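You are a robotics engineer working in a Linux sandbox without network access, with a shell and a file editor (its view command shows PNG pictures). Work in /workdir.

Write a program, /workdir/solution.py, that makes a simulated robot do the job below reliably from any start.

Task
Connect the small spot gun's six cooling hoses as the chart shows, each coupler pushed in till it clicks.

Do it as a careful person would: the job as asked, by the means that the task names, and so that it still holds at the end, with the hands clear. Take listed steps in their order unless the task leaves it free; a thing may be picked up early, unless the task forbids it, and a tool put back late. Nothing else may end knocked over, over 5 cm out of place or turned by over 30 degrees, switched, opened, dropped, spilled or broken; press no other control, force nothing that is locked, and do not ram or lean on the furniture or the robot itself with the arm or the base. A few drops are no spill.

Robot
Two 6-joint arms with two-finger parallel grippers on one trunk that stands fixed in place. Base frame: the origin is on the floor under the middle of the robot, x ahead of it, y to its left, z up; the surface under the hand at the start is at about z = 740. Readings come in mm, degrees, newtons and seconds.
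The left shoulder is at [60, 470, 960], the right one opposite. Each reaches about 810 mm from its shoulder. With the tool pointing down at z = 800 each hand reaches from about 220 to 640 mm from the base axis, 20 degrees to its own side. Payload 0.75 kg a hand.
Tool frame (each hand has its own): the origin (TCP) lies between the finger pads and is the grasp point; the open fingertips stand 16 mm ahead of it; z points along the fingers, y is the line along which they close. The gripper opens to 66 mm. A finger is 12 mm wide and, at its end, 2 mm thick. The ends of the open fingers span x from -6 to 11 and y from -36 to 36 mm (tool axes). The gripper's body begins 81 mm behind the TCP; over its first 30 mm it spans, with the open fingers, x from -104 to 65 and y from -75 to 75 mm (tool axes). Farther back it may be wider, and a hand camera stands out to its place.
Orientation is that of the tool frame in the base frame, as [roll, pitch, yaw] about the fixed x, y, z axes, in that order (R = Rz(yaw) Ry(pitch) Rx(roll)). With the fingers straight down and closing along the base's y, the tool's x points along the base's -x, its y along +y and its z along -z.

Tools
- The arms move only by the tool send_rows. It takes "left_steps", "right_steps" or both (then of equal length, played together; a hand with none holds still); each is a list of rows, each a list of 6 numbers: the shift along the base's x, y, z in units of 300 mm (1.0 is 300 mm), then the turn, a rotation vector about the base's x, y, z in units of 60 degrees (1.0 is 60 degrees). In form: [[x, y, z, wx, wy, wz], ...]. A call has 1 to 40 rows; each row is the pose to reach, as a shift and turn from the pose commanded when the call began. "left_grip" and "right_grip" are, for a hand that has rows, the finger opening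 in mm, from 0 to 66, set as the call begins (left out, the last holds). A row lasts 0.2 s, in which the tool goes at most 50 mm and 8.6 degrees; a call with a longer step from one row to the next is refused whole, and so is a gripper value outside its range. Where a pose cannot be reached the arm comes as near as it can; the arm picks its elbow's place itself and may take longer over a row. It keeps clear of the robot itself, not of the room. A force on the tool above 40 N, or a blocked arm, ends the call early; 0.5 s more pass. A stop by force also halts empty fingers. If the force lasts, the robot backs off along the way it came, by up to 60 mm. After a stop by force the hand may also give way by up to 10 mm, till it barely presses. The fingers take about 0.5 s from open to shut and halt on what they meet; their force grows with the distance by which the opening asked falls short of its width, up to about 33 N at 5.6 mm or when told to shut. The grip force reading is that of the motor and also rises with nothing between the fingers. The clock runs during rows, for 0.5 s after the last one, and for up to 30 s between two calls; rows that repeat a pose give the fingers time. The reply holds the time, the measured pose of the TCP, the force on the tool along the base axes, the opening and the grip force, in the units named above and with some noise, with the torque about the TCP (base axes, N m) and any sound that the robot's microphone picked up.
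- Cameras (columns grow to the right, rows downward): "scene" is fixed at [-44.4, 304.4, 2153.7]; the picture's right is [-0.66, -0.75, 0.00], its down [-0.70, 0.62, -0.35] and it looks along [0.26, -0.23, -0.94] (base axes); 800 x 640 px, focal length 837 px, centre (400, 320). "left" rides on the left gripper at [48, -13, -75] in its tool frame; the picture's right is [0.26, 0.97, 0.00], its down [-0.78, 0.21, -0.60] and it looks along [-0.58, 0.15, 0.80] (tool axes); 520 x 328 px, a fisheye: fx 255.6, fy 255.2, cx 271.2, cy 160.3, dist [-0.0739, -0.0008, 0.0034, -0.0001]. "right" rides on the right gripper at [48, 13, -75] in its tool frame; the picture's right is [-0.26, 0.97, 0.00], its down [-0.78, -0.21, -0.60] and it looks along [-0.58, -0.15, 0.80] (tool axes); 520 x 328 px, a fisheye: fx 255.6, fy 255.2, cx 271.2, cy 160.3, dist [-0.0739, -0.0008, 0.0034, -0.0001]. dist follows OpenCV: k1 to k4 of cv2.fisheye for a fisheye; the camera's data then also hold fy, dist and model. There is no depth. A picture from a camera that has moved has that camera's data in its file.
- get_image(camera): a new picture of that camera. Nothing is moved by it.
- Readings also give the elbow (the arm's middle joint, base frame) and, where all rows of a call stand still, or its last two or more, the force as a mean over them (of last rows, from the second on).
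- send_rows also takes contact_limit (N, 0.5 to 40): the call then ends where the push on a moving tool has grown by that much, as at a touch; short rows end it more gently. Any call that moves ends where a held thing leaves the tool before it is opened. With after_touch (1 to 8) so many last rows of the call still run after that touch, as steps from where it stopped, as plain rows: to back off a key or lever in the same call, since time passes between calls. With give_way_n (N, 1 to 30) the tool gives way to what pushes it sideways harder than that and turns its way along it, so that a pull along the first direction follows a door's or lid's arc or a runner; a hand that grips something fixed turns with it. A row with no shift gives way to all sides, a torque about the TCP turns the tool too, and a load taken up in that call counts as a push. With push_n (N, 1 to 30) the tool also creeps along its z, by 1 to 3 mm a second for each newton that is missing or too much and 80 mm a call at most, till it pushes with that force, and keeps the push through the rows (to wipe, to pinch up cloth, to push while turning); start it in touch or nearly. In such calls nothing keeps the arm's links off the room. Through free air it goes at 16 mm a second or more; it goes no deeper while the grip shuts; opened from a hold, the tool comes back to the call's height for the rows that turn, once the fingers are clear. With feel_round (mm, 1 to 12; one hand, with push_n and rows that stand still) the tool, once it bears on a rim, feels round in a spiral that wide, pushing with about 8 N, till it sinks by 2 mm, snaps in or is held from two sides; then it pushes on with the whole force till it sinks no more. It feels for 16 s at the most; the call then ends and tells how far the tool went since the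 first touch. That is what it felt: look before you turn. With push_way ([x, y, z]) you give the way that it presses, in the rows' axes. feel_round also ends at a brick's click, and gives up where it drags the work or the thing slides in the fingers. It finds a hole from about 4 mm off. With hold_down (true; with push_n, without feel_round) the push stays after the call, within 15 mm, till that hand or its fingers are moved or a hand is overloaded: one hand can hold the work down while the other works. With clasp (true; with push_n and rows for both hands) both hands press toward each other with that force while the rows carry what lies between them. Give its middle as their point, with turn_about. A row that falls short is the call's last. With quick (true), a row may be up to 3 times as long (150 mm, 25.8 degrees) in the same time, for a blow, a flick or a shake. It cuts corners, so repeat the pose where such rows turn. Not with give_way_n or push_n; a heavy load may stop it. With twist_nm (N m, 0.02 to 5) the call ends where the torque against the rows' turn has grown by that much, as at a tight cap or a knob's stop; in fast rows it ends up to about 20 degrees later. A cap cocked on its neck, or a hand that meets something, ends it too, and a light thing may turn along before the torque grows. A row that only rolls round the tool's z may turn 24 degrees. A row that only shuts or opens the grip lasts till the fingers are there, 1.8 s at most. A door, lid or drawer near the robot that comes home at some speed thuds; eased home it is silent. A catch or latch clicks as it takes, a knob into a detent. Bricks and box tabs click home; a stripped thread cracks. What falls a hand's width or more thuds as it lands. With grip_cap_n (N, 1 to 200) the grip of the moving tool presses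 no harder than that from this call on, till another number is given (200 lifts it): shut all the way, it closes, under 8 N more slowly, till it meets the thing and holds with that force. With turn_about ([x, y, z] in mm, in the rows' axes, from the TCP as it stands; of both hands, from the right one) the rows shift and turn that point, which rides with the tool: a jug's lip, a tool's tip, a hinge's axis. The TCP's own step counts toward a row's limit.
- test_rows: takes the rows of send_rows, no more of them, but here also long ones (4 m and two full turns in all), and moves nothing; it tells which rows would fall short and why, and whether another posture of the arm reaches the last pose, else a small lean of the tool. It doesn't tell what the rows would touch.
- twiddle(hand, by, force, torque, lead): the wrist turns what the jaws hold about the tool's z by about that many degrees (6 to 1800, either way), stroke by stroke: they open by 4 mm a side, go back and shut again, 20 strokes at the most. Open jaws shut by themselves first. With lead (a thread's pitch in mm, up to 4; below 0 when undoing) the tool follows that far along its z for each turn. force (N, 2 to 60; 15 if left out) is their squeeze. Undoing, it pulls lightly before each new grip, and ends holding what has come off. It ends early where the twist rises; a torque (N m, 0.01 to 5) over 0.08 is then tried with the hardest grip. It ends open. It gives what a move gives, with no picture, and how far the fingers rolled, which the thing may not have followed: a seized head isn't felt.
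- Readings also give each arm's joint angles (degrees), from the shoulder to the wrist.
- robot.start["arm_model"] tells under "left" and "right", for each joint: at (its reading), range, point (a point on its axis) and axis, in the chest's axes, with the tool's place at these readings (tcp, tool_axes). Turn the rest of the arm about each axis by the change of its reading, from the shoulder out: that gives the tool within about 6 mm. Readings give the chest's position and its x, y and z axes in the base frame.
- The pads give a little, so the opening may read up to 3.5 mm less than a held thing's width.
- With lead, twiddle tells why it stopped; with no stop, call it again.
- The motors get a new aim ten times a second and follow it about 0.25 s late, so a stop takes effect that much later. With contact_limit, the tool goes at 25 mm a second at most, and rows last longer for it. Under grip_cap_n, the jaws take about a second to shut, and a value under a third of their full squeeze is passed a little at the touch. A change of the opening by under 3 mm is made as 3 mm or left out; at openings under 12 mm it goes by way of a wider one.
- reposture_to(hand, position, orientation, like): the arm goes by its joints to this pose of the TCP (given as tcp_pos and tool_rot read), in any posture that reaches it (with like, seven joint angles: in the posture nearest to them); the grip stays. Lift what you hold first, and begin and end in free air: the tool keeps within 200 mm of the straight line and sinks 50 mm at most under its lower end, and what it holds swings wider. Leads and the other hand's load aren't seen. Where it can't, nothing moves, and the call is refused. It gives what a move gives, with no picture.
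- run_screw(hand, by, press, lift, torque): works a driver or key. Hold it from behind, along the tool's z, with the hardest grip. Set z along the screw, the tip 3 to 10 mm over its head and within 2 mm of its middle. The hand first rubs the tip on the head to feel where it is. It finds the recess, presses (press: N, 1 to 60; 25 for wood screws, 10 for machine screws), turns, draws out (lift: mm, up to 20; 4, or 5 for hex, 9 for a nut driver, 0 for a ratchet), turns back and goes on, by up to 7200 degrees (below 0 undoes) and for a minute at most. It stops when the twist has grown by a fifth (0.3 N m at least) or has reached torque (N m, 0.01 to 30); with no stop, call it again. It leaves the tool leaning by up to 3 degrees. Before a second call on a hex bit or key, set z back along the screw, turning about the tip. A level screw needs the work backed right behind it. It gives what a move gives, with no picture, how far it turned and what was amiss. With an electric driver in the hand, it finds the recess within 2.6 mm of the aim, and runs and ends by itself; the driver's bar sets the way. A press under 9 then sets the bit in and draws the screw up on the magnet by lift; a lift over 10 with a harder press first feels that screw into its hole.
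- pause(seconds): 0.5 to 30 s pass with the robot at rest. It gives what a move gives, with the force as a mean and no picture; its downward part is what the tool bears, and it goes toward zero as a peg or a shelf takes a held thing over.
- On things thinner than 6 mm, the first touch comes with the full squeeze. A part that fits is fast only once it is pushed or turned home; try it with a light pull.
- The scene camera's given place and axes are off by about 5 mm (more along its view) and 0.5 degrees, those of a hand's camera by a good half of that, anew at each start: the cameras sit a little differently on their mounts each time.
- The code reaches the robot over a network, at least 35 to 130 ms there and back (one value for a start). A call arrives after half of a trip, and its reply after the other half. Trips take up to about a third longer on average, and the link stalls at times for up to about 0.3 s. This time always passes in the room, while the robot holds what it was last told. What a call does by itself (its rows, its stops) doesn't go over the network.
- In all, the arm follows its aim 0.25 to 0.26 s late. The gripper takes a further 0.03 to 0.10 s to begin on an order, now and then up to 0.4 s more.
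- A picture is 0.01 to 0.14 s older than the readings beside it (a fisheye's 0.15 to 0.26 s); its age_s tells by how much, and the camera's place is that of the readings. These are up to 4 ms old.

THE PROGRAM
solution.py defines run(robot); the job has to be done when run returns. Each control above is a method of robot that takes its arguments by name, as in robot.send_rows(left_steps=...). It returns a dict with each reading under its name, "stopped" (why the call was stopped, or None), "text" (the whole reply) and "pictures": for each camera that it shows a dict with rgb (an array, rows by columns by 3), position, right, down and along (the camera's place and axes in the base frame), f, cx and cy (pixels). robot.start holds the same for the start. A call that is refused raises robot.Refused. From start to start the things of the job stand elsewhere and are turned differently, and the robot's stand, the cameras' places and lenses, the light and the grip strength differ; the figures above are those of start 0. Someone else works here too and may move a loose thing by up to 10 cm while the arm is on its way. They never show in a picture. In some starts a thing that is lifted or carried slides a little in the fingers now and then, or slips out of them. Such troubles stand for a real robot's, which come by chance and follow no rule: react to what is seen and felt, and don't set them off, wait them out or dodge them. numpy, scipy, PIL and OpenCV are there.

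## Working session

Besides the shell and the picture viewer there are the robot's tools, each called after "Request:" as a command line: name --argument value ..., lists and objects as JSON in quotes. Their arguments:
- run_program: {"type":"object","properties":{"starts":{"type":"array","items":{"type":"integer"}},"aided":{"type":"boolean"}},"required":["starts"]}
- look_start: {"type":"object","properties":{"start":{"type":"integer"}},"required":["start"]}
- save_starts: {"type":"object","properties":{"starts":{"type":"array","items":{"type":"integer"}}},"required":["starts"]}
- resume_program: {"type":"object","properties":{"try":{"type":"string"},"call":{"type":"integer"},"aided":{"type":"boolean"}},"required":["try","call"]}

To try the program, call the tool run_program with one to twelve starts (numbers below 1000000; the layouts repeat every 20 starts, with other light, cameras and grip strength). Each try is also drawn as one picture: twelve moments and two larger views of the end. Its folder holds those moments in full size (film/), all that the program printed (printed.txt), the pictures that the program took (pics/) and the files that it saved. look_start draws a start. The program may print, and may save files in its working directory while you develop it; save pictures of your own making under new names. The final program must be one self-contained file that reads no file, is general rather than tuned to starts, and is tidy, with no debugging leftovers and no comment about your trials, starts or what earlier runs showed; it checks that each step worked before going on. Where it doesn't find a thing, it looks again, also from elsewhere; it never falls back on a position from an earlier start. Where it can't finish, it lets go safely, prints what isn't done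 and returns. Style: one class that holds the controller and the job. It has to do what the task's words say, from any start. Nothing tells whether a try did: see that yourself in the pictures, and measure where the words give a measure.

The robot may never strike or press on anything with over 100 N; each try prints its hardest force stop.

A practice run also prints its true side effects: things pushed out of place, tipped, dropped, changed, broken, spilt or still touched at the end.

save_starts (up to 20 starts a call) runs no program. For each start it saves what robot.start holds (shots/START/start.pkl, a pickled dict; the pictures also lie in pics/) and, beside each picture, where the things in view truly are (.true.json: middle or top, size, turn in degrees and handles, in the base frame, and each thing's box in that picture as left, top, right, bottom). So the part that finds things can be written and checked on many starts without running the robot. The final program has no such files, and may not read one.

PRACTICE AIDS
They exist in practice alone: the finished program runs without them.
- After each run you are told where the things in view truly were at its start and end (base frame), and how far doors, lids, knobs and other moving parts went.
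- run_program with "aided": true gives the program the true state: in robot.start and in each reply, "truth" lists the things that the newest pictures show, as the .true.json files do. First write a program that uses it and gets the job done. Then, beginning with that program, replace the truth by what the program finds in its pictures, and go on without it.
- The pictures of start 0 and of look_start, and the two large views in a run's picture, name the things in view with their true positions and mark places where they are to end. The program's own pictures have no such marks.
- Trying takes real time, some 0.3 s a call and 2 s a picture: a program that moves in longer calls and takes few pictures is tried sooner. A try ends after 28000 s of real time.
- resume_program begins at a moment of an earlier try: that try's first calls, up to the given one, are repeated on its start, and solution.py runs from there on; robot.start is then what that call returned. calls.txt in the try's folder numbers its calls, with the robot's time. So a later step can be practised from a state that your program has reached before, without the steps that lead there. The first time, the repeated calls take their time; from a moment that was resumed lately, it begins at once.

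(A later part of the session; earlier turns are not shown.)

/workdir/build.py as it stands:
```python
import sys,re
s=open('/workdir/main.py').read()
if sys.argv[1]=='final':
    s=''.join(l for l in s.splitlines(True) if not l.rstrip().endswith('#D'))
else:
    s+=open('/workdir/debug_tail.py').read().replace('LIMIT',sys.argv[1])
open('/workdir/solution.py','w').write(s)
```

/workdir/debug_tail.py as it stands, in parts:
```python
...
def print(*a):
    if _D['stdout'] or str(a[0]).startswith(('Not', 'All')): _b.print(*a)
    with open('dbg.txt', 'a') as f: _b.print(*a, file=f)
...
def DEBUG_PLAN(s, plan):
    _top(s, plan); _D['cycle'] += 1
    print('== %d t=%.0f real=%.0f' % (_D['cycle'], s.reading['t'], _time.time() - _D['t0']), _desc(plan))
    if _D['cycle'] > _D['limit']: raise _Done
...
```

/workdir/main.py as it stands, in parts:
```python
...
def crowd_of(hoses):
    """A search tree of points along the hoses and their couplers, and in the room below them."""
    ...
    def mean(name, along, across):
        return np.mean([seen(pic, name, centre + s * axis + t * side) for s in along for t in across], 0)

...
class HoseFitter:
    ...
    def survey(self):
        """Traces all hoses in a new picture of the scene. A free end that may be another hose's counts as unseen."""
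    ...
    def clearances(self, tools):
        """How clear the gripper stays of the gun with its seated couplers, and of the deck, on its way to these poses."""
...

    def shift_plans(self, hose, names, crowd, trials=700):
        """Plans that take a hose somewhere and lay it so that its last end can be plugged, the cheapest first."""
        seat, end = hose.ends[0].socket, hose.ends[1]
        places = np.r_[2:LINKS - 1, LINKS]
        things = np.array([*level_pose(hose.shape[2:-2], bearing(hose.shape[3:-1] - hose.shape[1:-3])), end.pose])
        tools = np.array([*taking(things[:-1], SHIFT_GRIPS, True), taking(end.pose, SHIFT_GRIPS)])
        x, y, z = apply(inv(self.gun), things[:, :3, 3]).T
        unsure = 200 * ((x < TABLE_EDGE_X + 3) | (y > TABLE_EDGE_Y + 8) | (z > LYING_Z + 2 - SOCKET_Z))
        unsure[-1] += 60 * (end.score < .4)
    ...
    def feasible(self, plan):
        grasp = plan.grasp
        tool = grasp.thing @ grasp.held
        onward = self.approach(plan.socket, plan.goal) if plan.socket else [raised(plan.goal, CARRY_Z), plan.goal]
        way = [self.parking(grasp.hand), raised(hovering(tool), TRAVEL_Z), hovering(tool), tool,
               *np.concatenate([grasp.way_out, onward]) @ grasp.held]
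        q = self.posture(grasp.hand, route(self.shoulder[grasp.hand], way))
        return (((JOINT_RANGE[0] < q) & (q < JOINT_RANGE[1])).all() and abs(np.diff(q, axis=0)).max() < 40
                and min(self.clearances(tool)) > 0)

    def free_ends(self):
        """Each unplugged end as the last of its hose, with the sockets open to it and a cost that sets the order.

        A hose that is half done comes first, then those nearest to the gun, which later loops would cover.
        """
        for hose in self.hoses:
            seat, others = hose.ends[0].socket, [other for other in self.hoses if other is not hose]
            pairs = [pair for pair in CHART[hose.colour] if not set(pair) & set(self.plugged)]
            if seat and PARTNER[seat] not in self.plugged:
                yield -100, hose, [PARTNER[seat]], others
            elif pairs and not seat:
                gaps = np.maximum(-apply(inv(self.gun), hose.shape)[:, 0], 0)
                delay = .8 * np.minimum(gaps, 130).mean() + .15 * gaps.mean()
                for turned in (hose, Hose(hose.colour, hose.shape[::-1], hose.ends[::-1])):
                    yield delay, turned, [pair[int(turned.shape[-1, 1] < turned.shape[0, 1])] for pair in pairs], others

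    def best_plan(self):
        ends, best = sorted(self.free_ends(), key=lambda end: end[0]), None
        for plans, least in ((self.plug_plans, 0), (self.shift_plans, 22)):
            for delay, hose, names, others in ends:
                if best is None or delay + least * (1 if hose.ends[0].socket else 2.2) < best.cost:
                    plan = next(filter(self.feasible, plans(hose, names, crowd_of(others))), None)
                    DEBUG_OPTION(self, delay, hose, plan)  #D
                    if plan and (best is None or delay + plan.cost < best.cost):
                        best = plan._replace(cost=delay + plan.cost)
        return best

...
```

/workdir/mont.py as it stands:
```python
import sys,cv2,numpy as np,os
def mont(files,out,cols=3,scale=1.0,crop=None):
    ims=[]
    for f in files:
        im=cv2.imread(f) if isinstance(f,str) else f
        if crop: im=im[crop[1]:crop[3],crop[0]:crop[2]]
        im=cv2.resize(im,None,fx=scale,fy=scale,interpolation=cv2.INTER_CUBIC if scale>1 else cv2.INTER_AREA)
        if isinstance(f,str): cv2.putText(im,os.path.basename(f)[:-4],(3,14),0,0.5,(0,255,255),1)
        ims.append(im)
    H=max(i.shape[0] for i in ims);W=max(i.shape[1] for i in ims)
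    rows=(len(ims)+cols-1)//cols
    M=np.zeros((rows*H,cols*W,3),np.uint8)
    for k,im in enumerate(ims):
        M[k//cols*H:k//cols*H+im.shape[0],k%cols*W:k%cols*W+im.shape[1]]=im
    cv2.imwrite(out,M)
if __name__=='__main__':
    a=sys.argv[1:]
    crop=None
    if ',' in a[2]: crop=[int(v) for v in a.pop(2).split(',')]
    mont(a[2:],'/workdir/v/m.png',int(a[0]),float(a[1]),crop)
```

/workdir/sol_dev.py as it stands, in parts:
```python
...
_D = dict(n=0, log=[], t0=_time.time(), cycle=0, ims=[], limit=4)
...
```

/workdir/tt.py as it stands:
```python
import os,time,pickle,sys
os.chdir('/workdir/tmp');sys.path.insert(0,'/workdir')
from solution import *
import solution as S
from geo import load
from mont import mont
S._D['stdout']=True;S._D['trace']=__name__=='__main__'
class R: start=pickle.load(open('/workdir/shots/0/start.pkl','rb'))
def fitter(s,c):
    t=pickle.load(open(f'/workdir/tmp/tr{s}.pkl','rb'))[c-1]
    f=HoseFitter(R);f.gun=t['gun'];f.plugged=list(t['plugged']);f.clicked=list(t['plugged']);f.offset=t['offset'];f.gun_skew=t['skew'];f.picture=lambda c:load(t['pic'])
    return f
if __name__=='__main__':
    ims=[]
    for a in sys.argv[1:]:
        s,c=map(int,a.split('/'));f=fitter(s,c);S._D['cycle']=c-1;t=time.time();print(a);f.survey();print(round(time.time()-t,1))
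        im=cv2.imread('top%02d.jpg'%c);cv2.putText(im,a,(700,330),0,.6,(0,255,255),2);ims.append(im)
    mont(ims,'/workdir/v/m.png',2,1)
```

View /workdir/v/m.png

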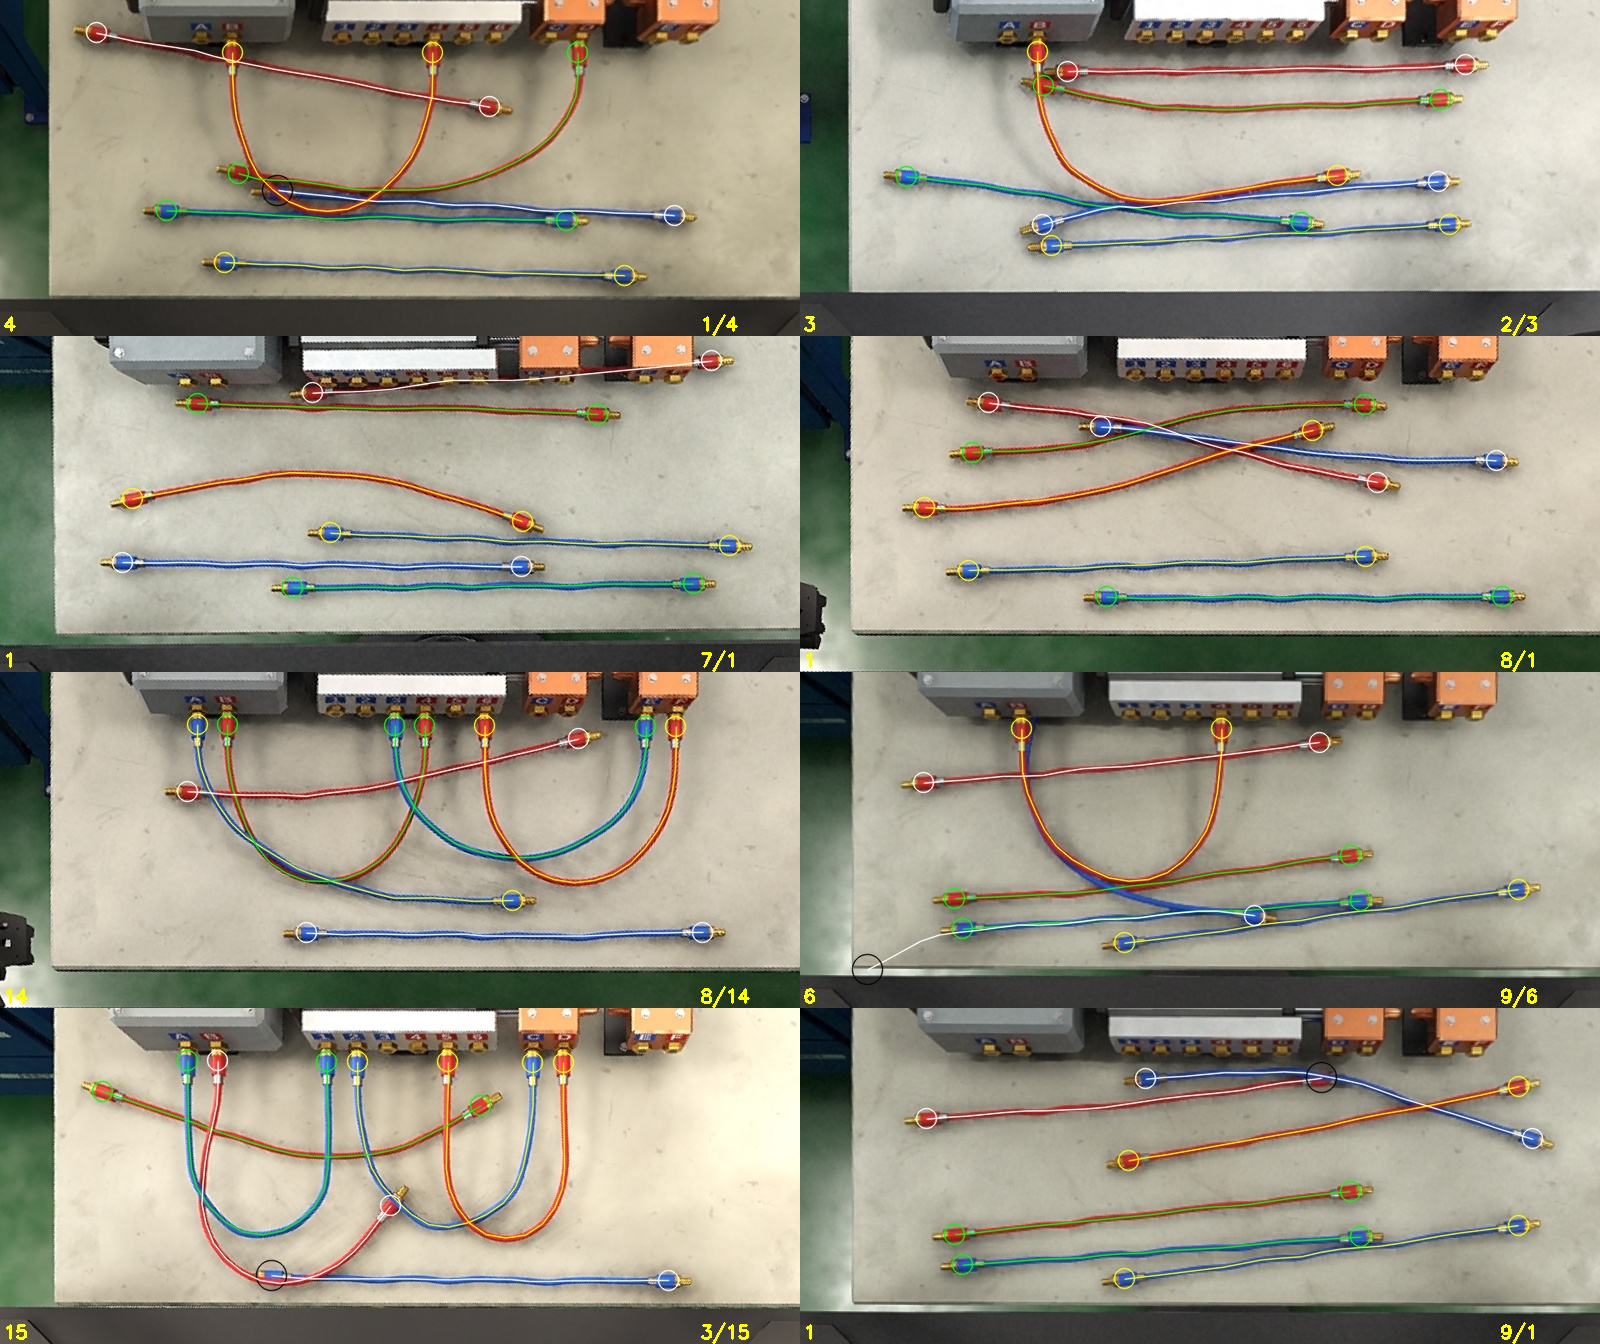

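```bash
cd /workdir; cat > tp.py <<'E'
from tt import *
ims=[]
for a in sys.argv[1:]:
    s,c=map(int,a.split('/'));f=fitter(s,c);S._D['cycle']=c-1;S._D['stdout']=False;f.survey();S._D['stdout']=True;t=time.time();print(a);p=f.best_plan();DEBUG_PLAN(f,p);print(round(time.time()-t,1))
    im=cv2.imread('top%02d.jpg'%c);cv2.putText(im,a,(700,330),0,.6,(0,255,255),2);ims.append(im)
mont(ims,'/workdir/v/m.png',3,.8)
E
python3 tp.py 0/1 0/2 0/12 2/1 3/1 3/2 4/7 5/1 5/2 7/1 7/2 8/1 11/11 11/12 10/1
```

```text
0/1
    option 54 [ 436. -118.] 7 right red (436,-118) yaw -85 end tilt 20 lean 20 -> 4 8
    option 54 [406. 376.] 5 left red (406,376) yaw 88 end tilt 20 lean -10 -> B 0
== 1 t=0 real=4 58 left red (406,376) yaw 88 end tilt 20 lean -10 -> B 0
0.2
0/2
    option -100 [468. 116.] none
    option 54 [ 436. -120.] 7 right red (436,-120) yaw -87 end tilt 20 lean 20 -> 4 8
    option 54 [405. 376.] 5 left red (405,376) yaw 90 end tilt 20 lean -10 -> B 0
    option -100 [468. 116.] 29 left red (362,11) yaw 44 hose tilt 20 lean 0 flip -> ~ (235,-1) yaw -2
== 2 t=0 real=8 -71 left red (362,11) yaw 44 hose tilt 20 lean 0 flip -> ~ (235,-1) yaw -2
0.8
0/12
    option 126 [ 332. -175.] 37 right red (332,-175) yaw -85 end tilt 20 lean 10 -> F 0
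    option 126 [334. 322.] 29 left red (334,322) yaw 88 end tilt 28 lean 0 -> 6 -16
    option 144 [ 208. -321.] 11 right blue (208,-321) yaw -90 end tilt 12 lean -10 -> E 0
    option 144 [208. 178.] 13 left blue (208,178) yaw 90 end tilt 20 lean 20 -> 3 -8
== 12 t=0 real=12 154 right blue (208,-321) yaw -90 end tilt 12 lean -10 -> E 0
0.3
2/1
    option 15 [ 486. -374.] none
    option 15 [478. 124.] none
    option 55 [ 444. -342.] 6 right red (444,-342) yaw -88 end tilt 20 lean 20 -> F 0
    option 55 [461. 154.] 18 left red (461,154) yaw 78 end tilt 28 lean -20 -> B 0
== 1 t=0 real=17 60 right red (444,-342) yaw -88 end tilt 20 lean 20 -> F 0
0.6
3/1
    option 40 [464. 392.] 9 left red (464,392) yaw 87 end tilt 12 lean -10 -> B 0
    option 40 [ 462. -104.] 16 right red (462,-104) yaw -83 end tilt 20 lean 20 -> 4 16
== 1 t=0 real=21 49 left red (464,392) yaw 87 end tilt 12 lean -10 -> B 0
0.3
3/2
    option -100 [478. 120.] 12 left blue (478,120) yaw 84 end tilt 20 lean -20 -> 2 0
== 2 t=0 real=25 -88 left blue (478,120) yaw 84 end tilt 20 lean -20 -> 2 0
0.1
4/7
    option -100 [224. 100.] 8 right blue (224,100) yaw 98 end tilt 12 lean 10 -> 3 24
== 7 t=0 real=28 -92 right blue (224,100) yaw 98 end tilt 12 lean 10 -> 3 24
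0.1
5/1
    option 65 [482. 140.] 31 left red (482,140) yaw 92 end tilt 20 lean -20 -> 5 -24
    option 65 [ 423. -354.] 16 right red (423,-354) yaw -103 end tilt 20 lean 0 -> F 0
== 1 t=0 real=33 81 right red (423,-354) yaw -103 end tilt 20 lean 0 -> F 0
0.2
5/2
    option -100 [488. 162.] 8 left red (488,162) yaw 92 end tilt 20 lean -20 -> 5 -24
== 2 t=0 real=37 -92 left red (488,162) yaw 92 end tilt 20 lean -20 -> 5 -24
0.1
7/1
    option 0 [488. 121.] none
    option 0 [ 528. -378.] none
    option 19 [476. 264.] none
    option 19 [ 462. -236.] 22 right red (462,-236) yaw -93 end tilt 12 lean 20 -> F 0
== 1 t=0 real=42 41 right red (462,-236) yaw -93 end tilt 12 lean 20 -> F 0
0.5
7/2
    option -100 [ 328. -168.] 2 right red (328,-168) yaw -85 end tilt 20 lean 0 -> 4 16
== 2 t=0 real=45 -98 right red (328,-168) yaw -85 end tilt 20 lean 0 -> 4 16
0.1
8/1
    option 39 [526. -80.] none
    option 39 [468. 410.] 26 left red (468,410) yaw 93 end tilt 20 lean -10 -> B 0
    option 54 [529. 390.] none
    option 54 [430. -96.] 12 right red (430,-96) yaw -100 end tilt 12 lean 10 -> F 0
    option 64 [499. 250.] 19 left blue (499,250) yaw 88 end tilt 20 lean -20 -> 3 0
    option 64 [ 457. -244.] 14 right blue (457,-244) yaw -93 end tilt 20 lean 0 -> E 0
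== 1 t=0 real=49 65 left red (468,410) yaw 93 end tilt 20 lean -10 -> B 0
0.6
11/11
    option -100 [ 298. -177.] 29 right blue (298,-177) yaw -92 end tilt 28 lean -20 -> 1 16
    option -100 [ 298. -177.] 36 left blue (319,-2) yaw -106 hose tilt 20 lean 0 -> ~ (400,31) yaw -134
== 11 t=0 real=52 -71 right blue (298,-177) yaw -92 end tilt 28 lean -20 -> 1 16
0.5
11/12
    option -100 [125. 115.] none
    option 45 [498. 214.] none
    option 45 [ 466. -286.] 12 right red (466,-286) yaw -93 end tilt 12 lean 10 -> F 0
    option -100 [125. 115.] 156 left blue (289,262) yaw 175 hose tilt 0 lean 12 flip -> ~ (441,370) yaw -170
== 12 t=0 real=56 56 left blue (289,262) yaw 175 hose tilt 0 lean 12 flip -> ~ (441,370) yaw -170
0.6
10/1
    option 11 [ 506. -275.] none
    option 11 [464. 224.] none
    option 49 [452. 463.] none
    option 49 [458. -38.] 19 left red (458,-38) yaw -81 end tilt 28 lean 20 -> D -24
    option 11 [ 506. -275.] 51 right red (506,-275) yaw -83 end tilt 20 lean 0 flip -> ~ (451,-313) yaw -75
    option 11 [464. 224.] 67 left red (464,224) yaw 94 end tilt 0 lean -24 flip -> ~ (406,234) yaw 53
== 1 t=0 real=62 62 right red (506,-275) yaw -83 end tilt 20 lean 0 flip -> ~ (451,-313) yaw -75
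1.4
```

View /workdir/v/m.png

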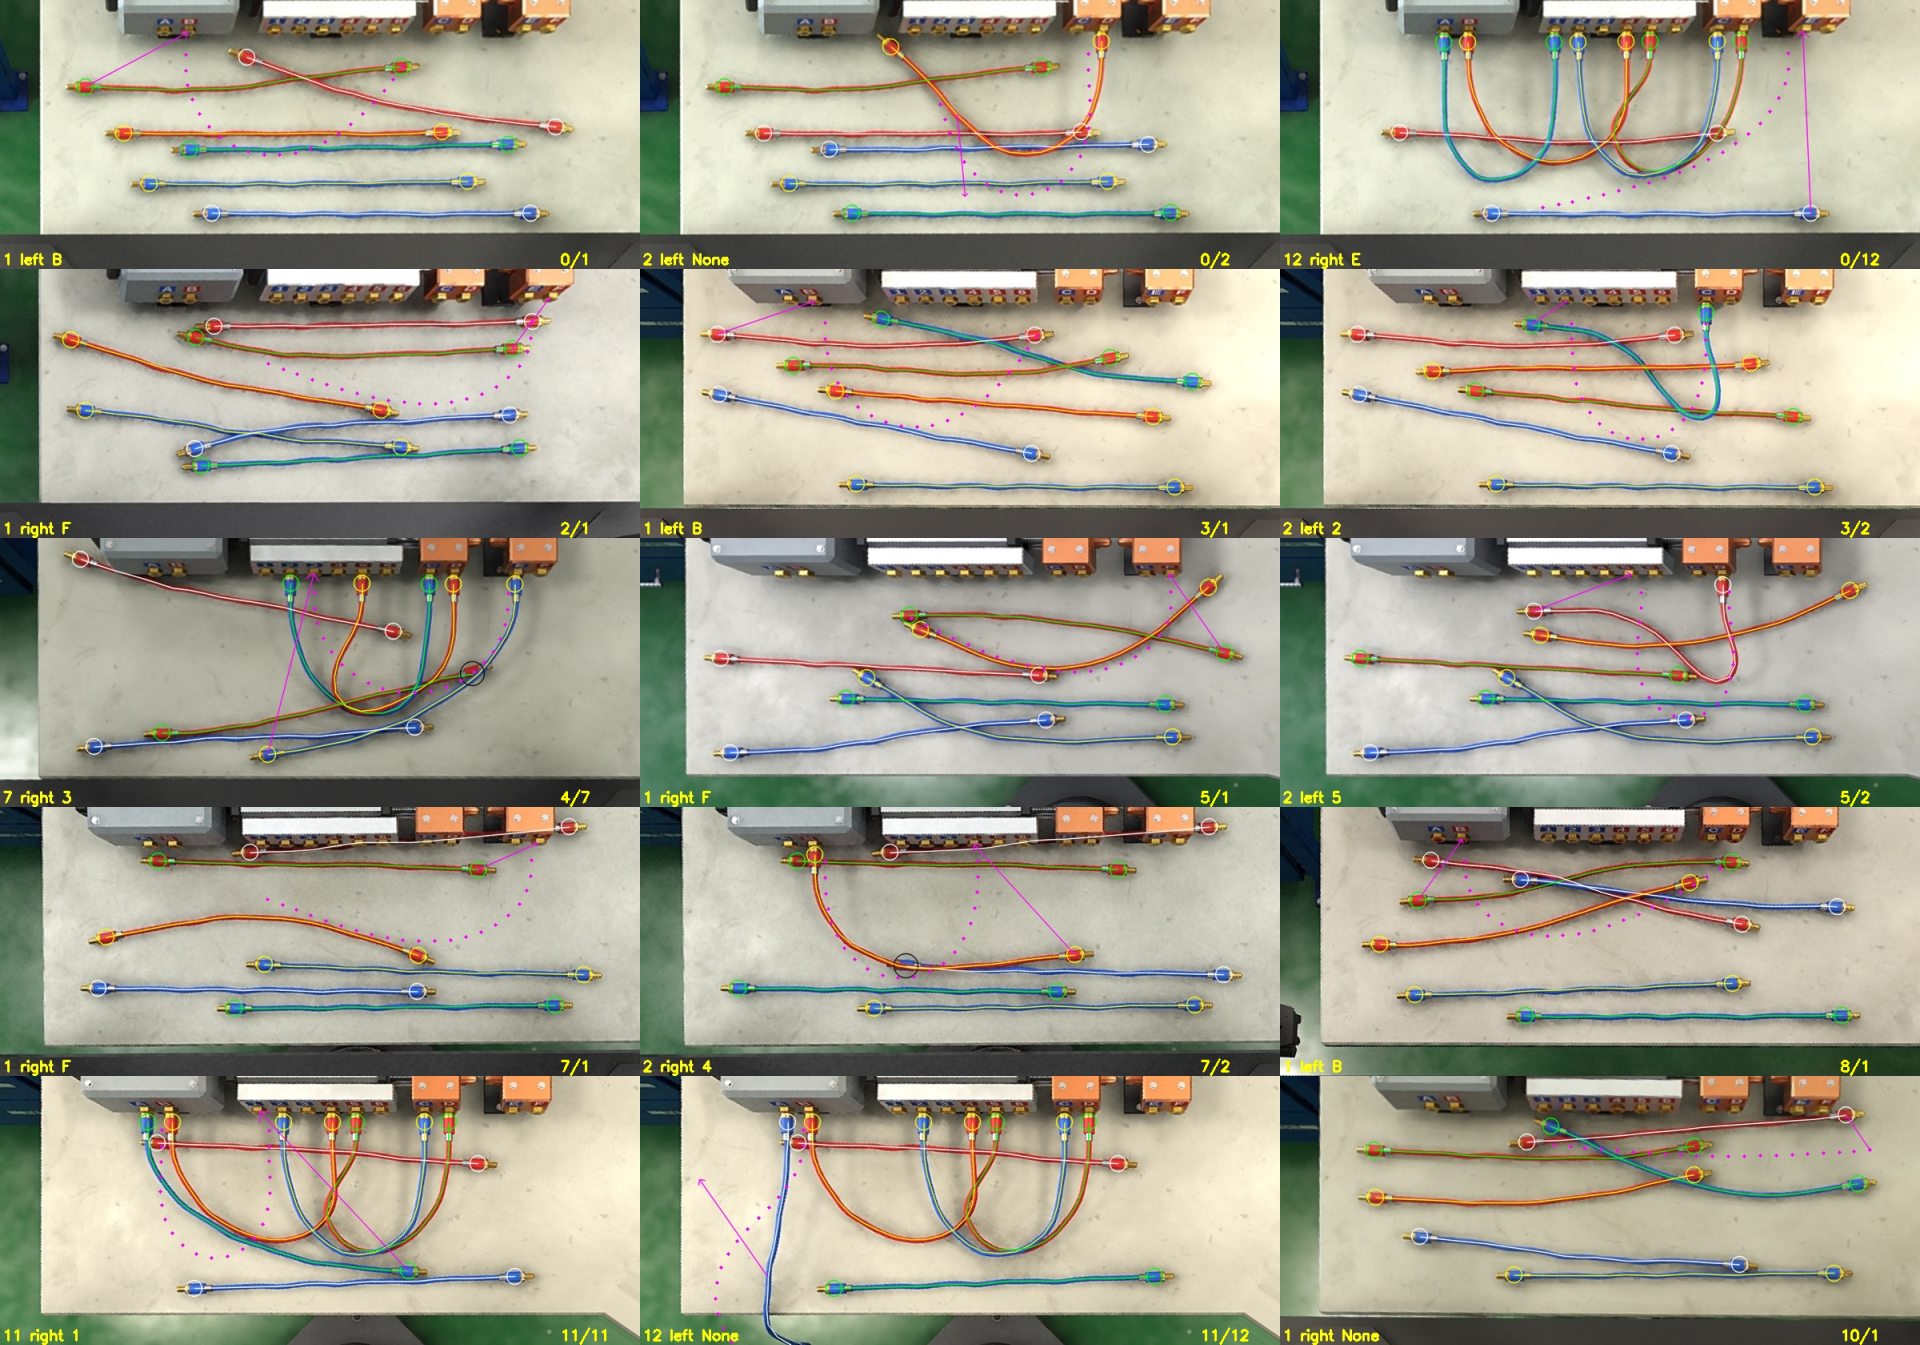

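```bash
cd /workdir; python3 - <<'E'
s=open('main.py').read()
def rep(a,b):
    global s
    assert s.count(a)==1,a
    s=s.replace(a,b)
rep("delay = .8 * np.minimum(gaps, 130).mean() + .15 * gaps.mean()","delay = np.interp(gaps, (0, 45, 130, 300), (0, 100, 170, 205)).mean()")
rep("trials=700","trials=1200")
rep("and min(self.clearances(tool)) > 0)","and np.min(self.clearances(np.array([tool] if plan.socket else [tool, way[-1]]))) > 0)")
rep('''                    plan = next(filter(self.feasible, plans(hose, names, crowd_of(others))), None)''','''                    plan = next(filter(self.feasible, plans(hose, names, crowd_of(others))), None)''')
open('main.py','w').write(s)
E
python3 build.py 34; python3 tp.py 2/1 7/1 8/1 | grep ==; cp solution.py sol_022.py
```

```text
== 1 t=0 real=6 100 right red (483,-250) yaw -90 hose tilt 0 lean 35 flip -> ~ (404,-264) yaw -118
== 1 t=0 real=12 52 right red (528,-378) yaw -84 end tilt 20 lean 0 flip -> ~ (429,-420) yaw -49
== 1 t=0 real=16 105 left red (468,410) yaw 93 end tilt 20 lean -10 -> B 0
```

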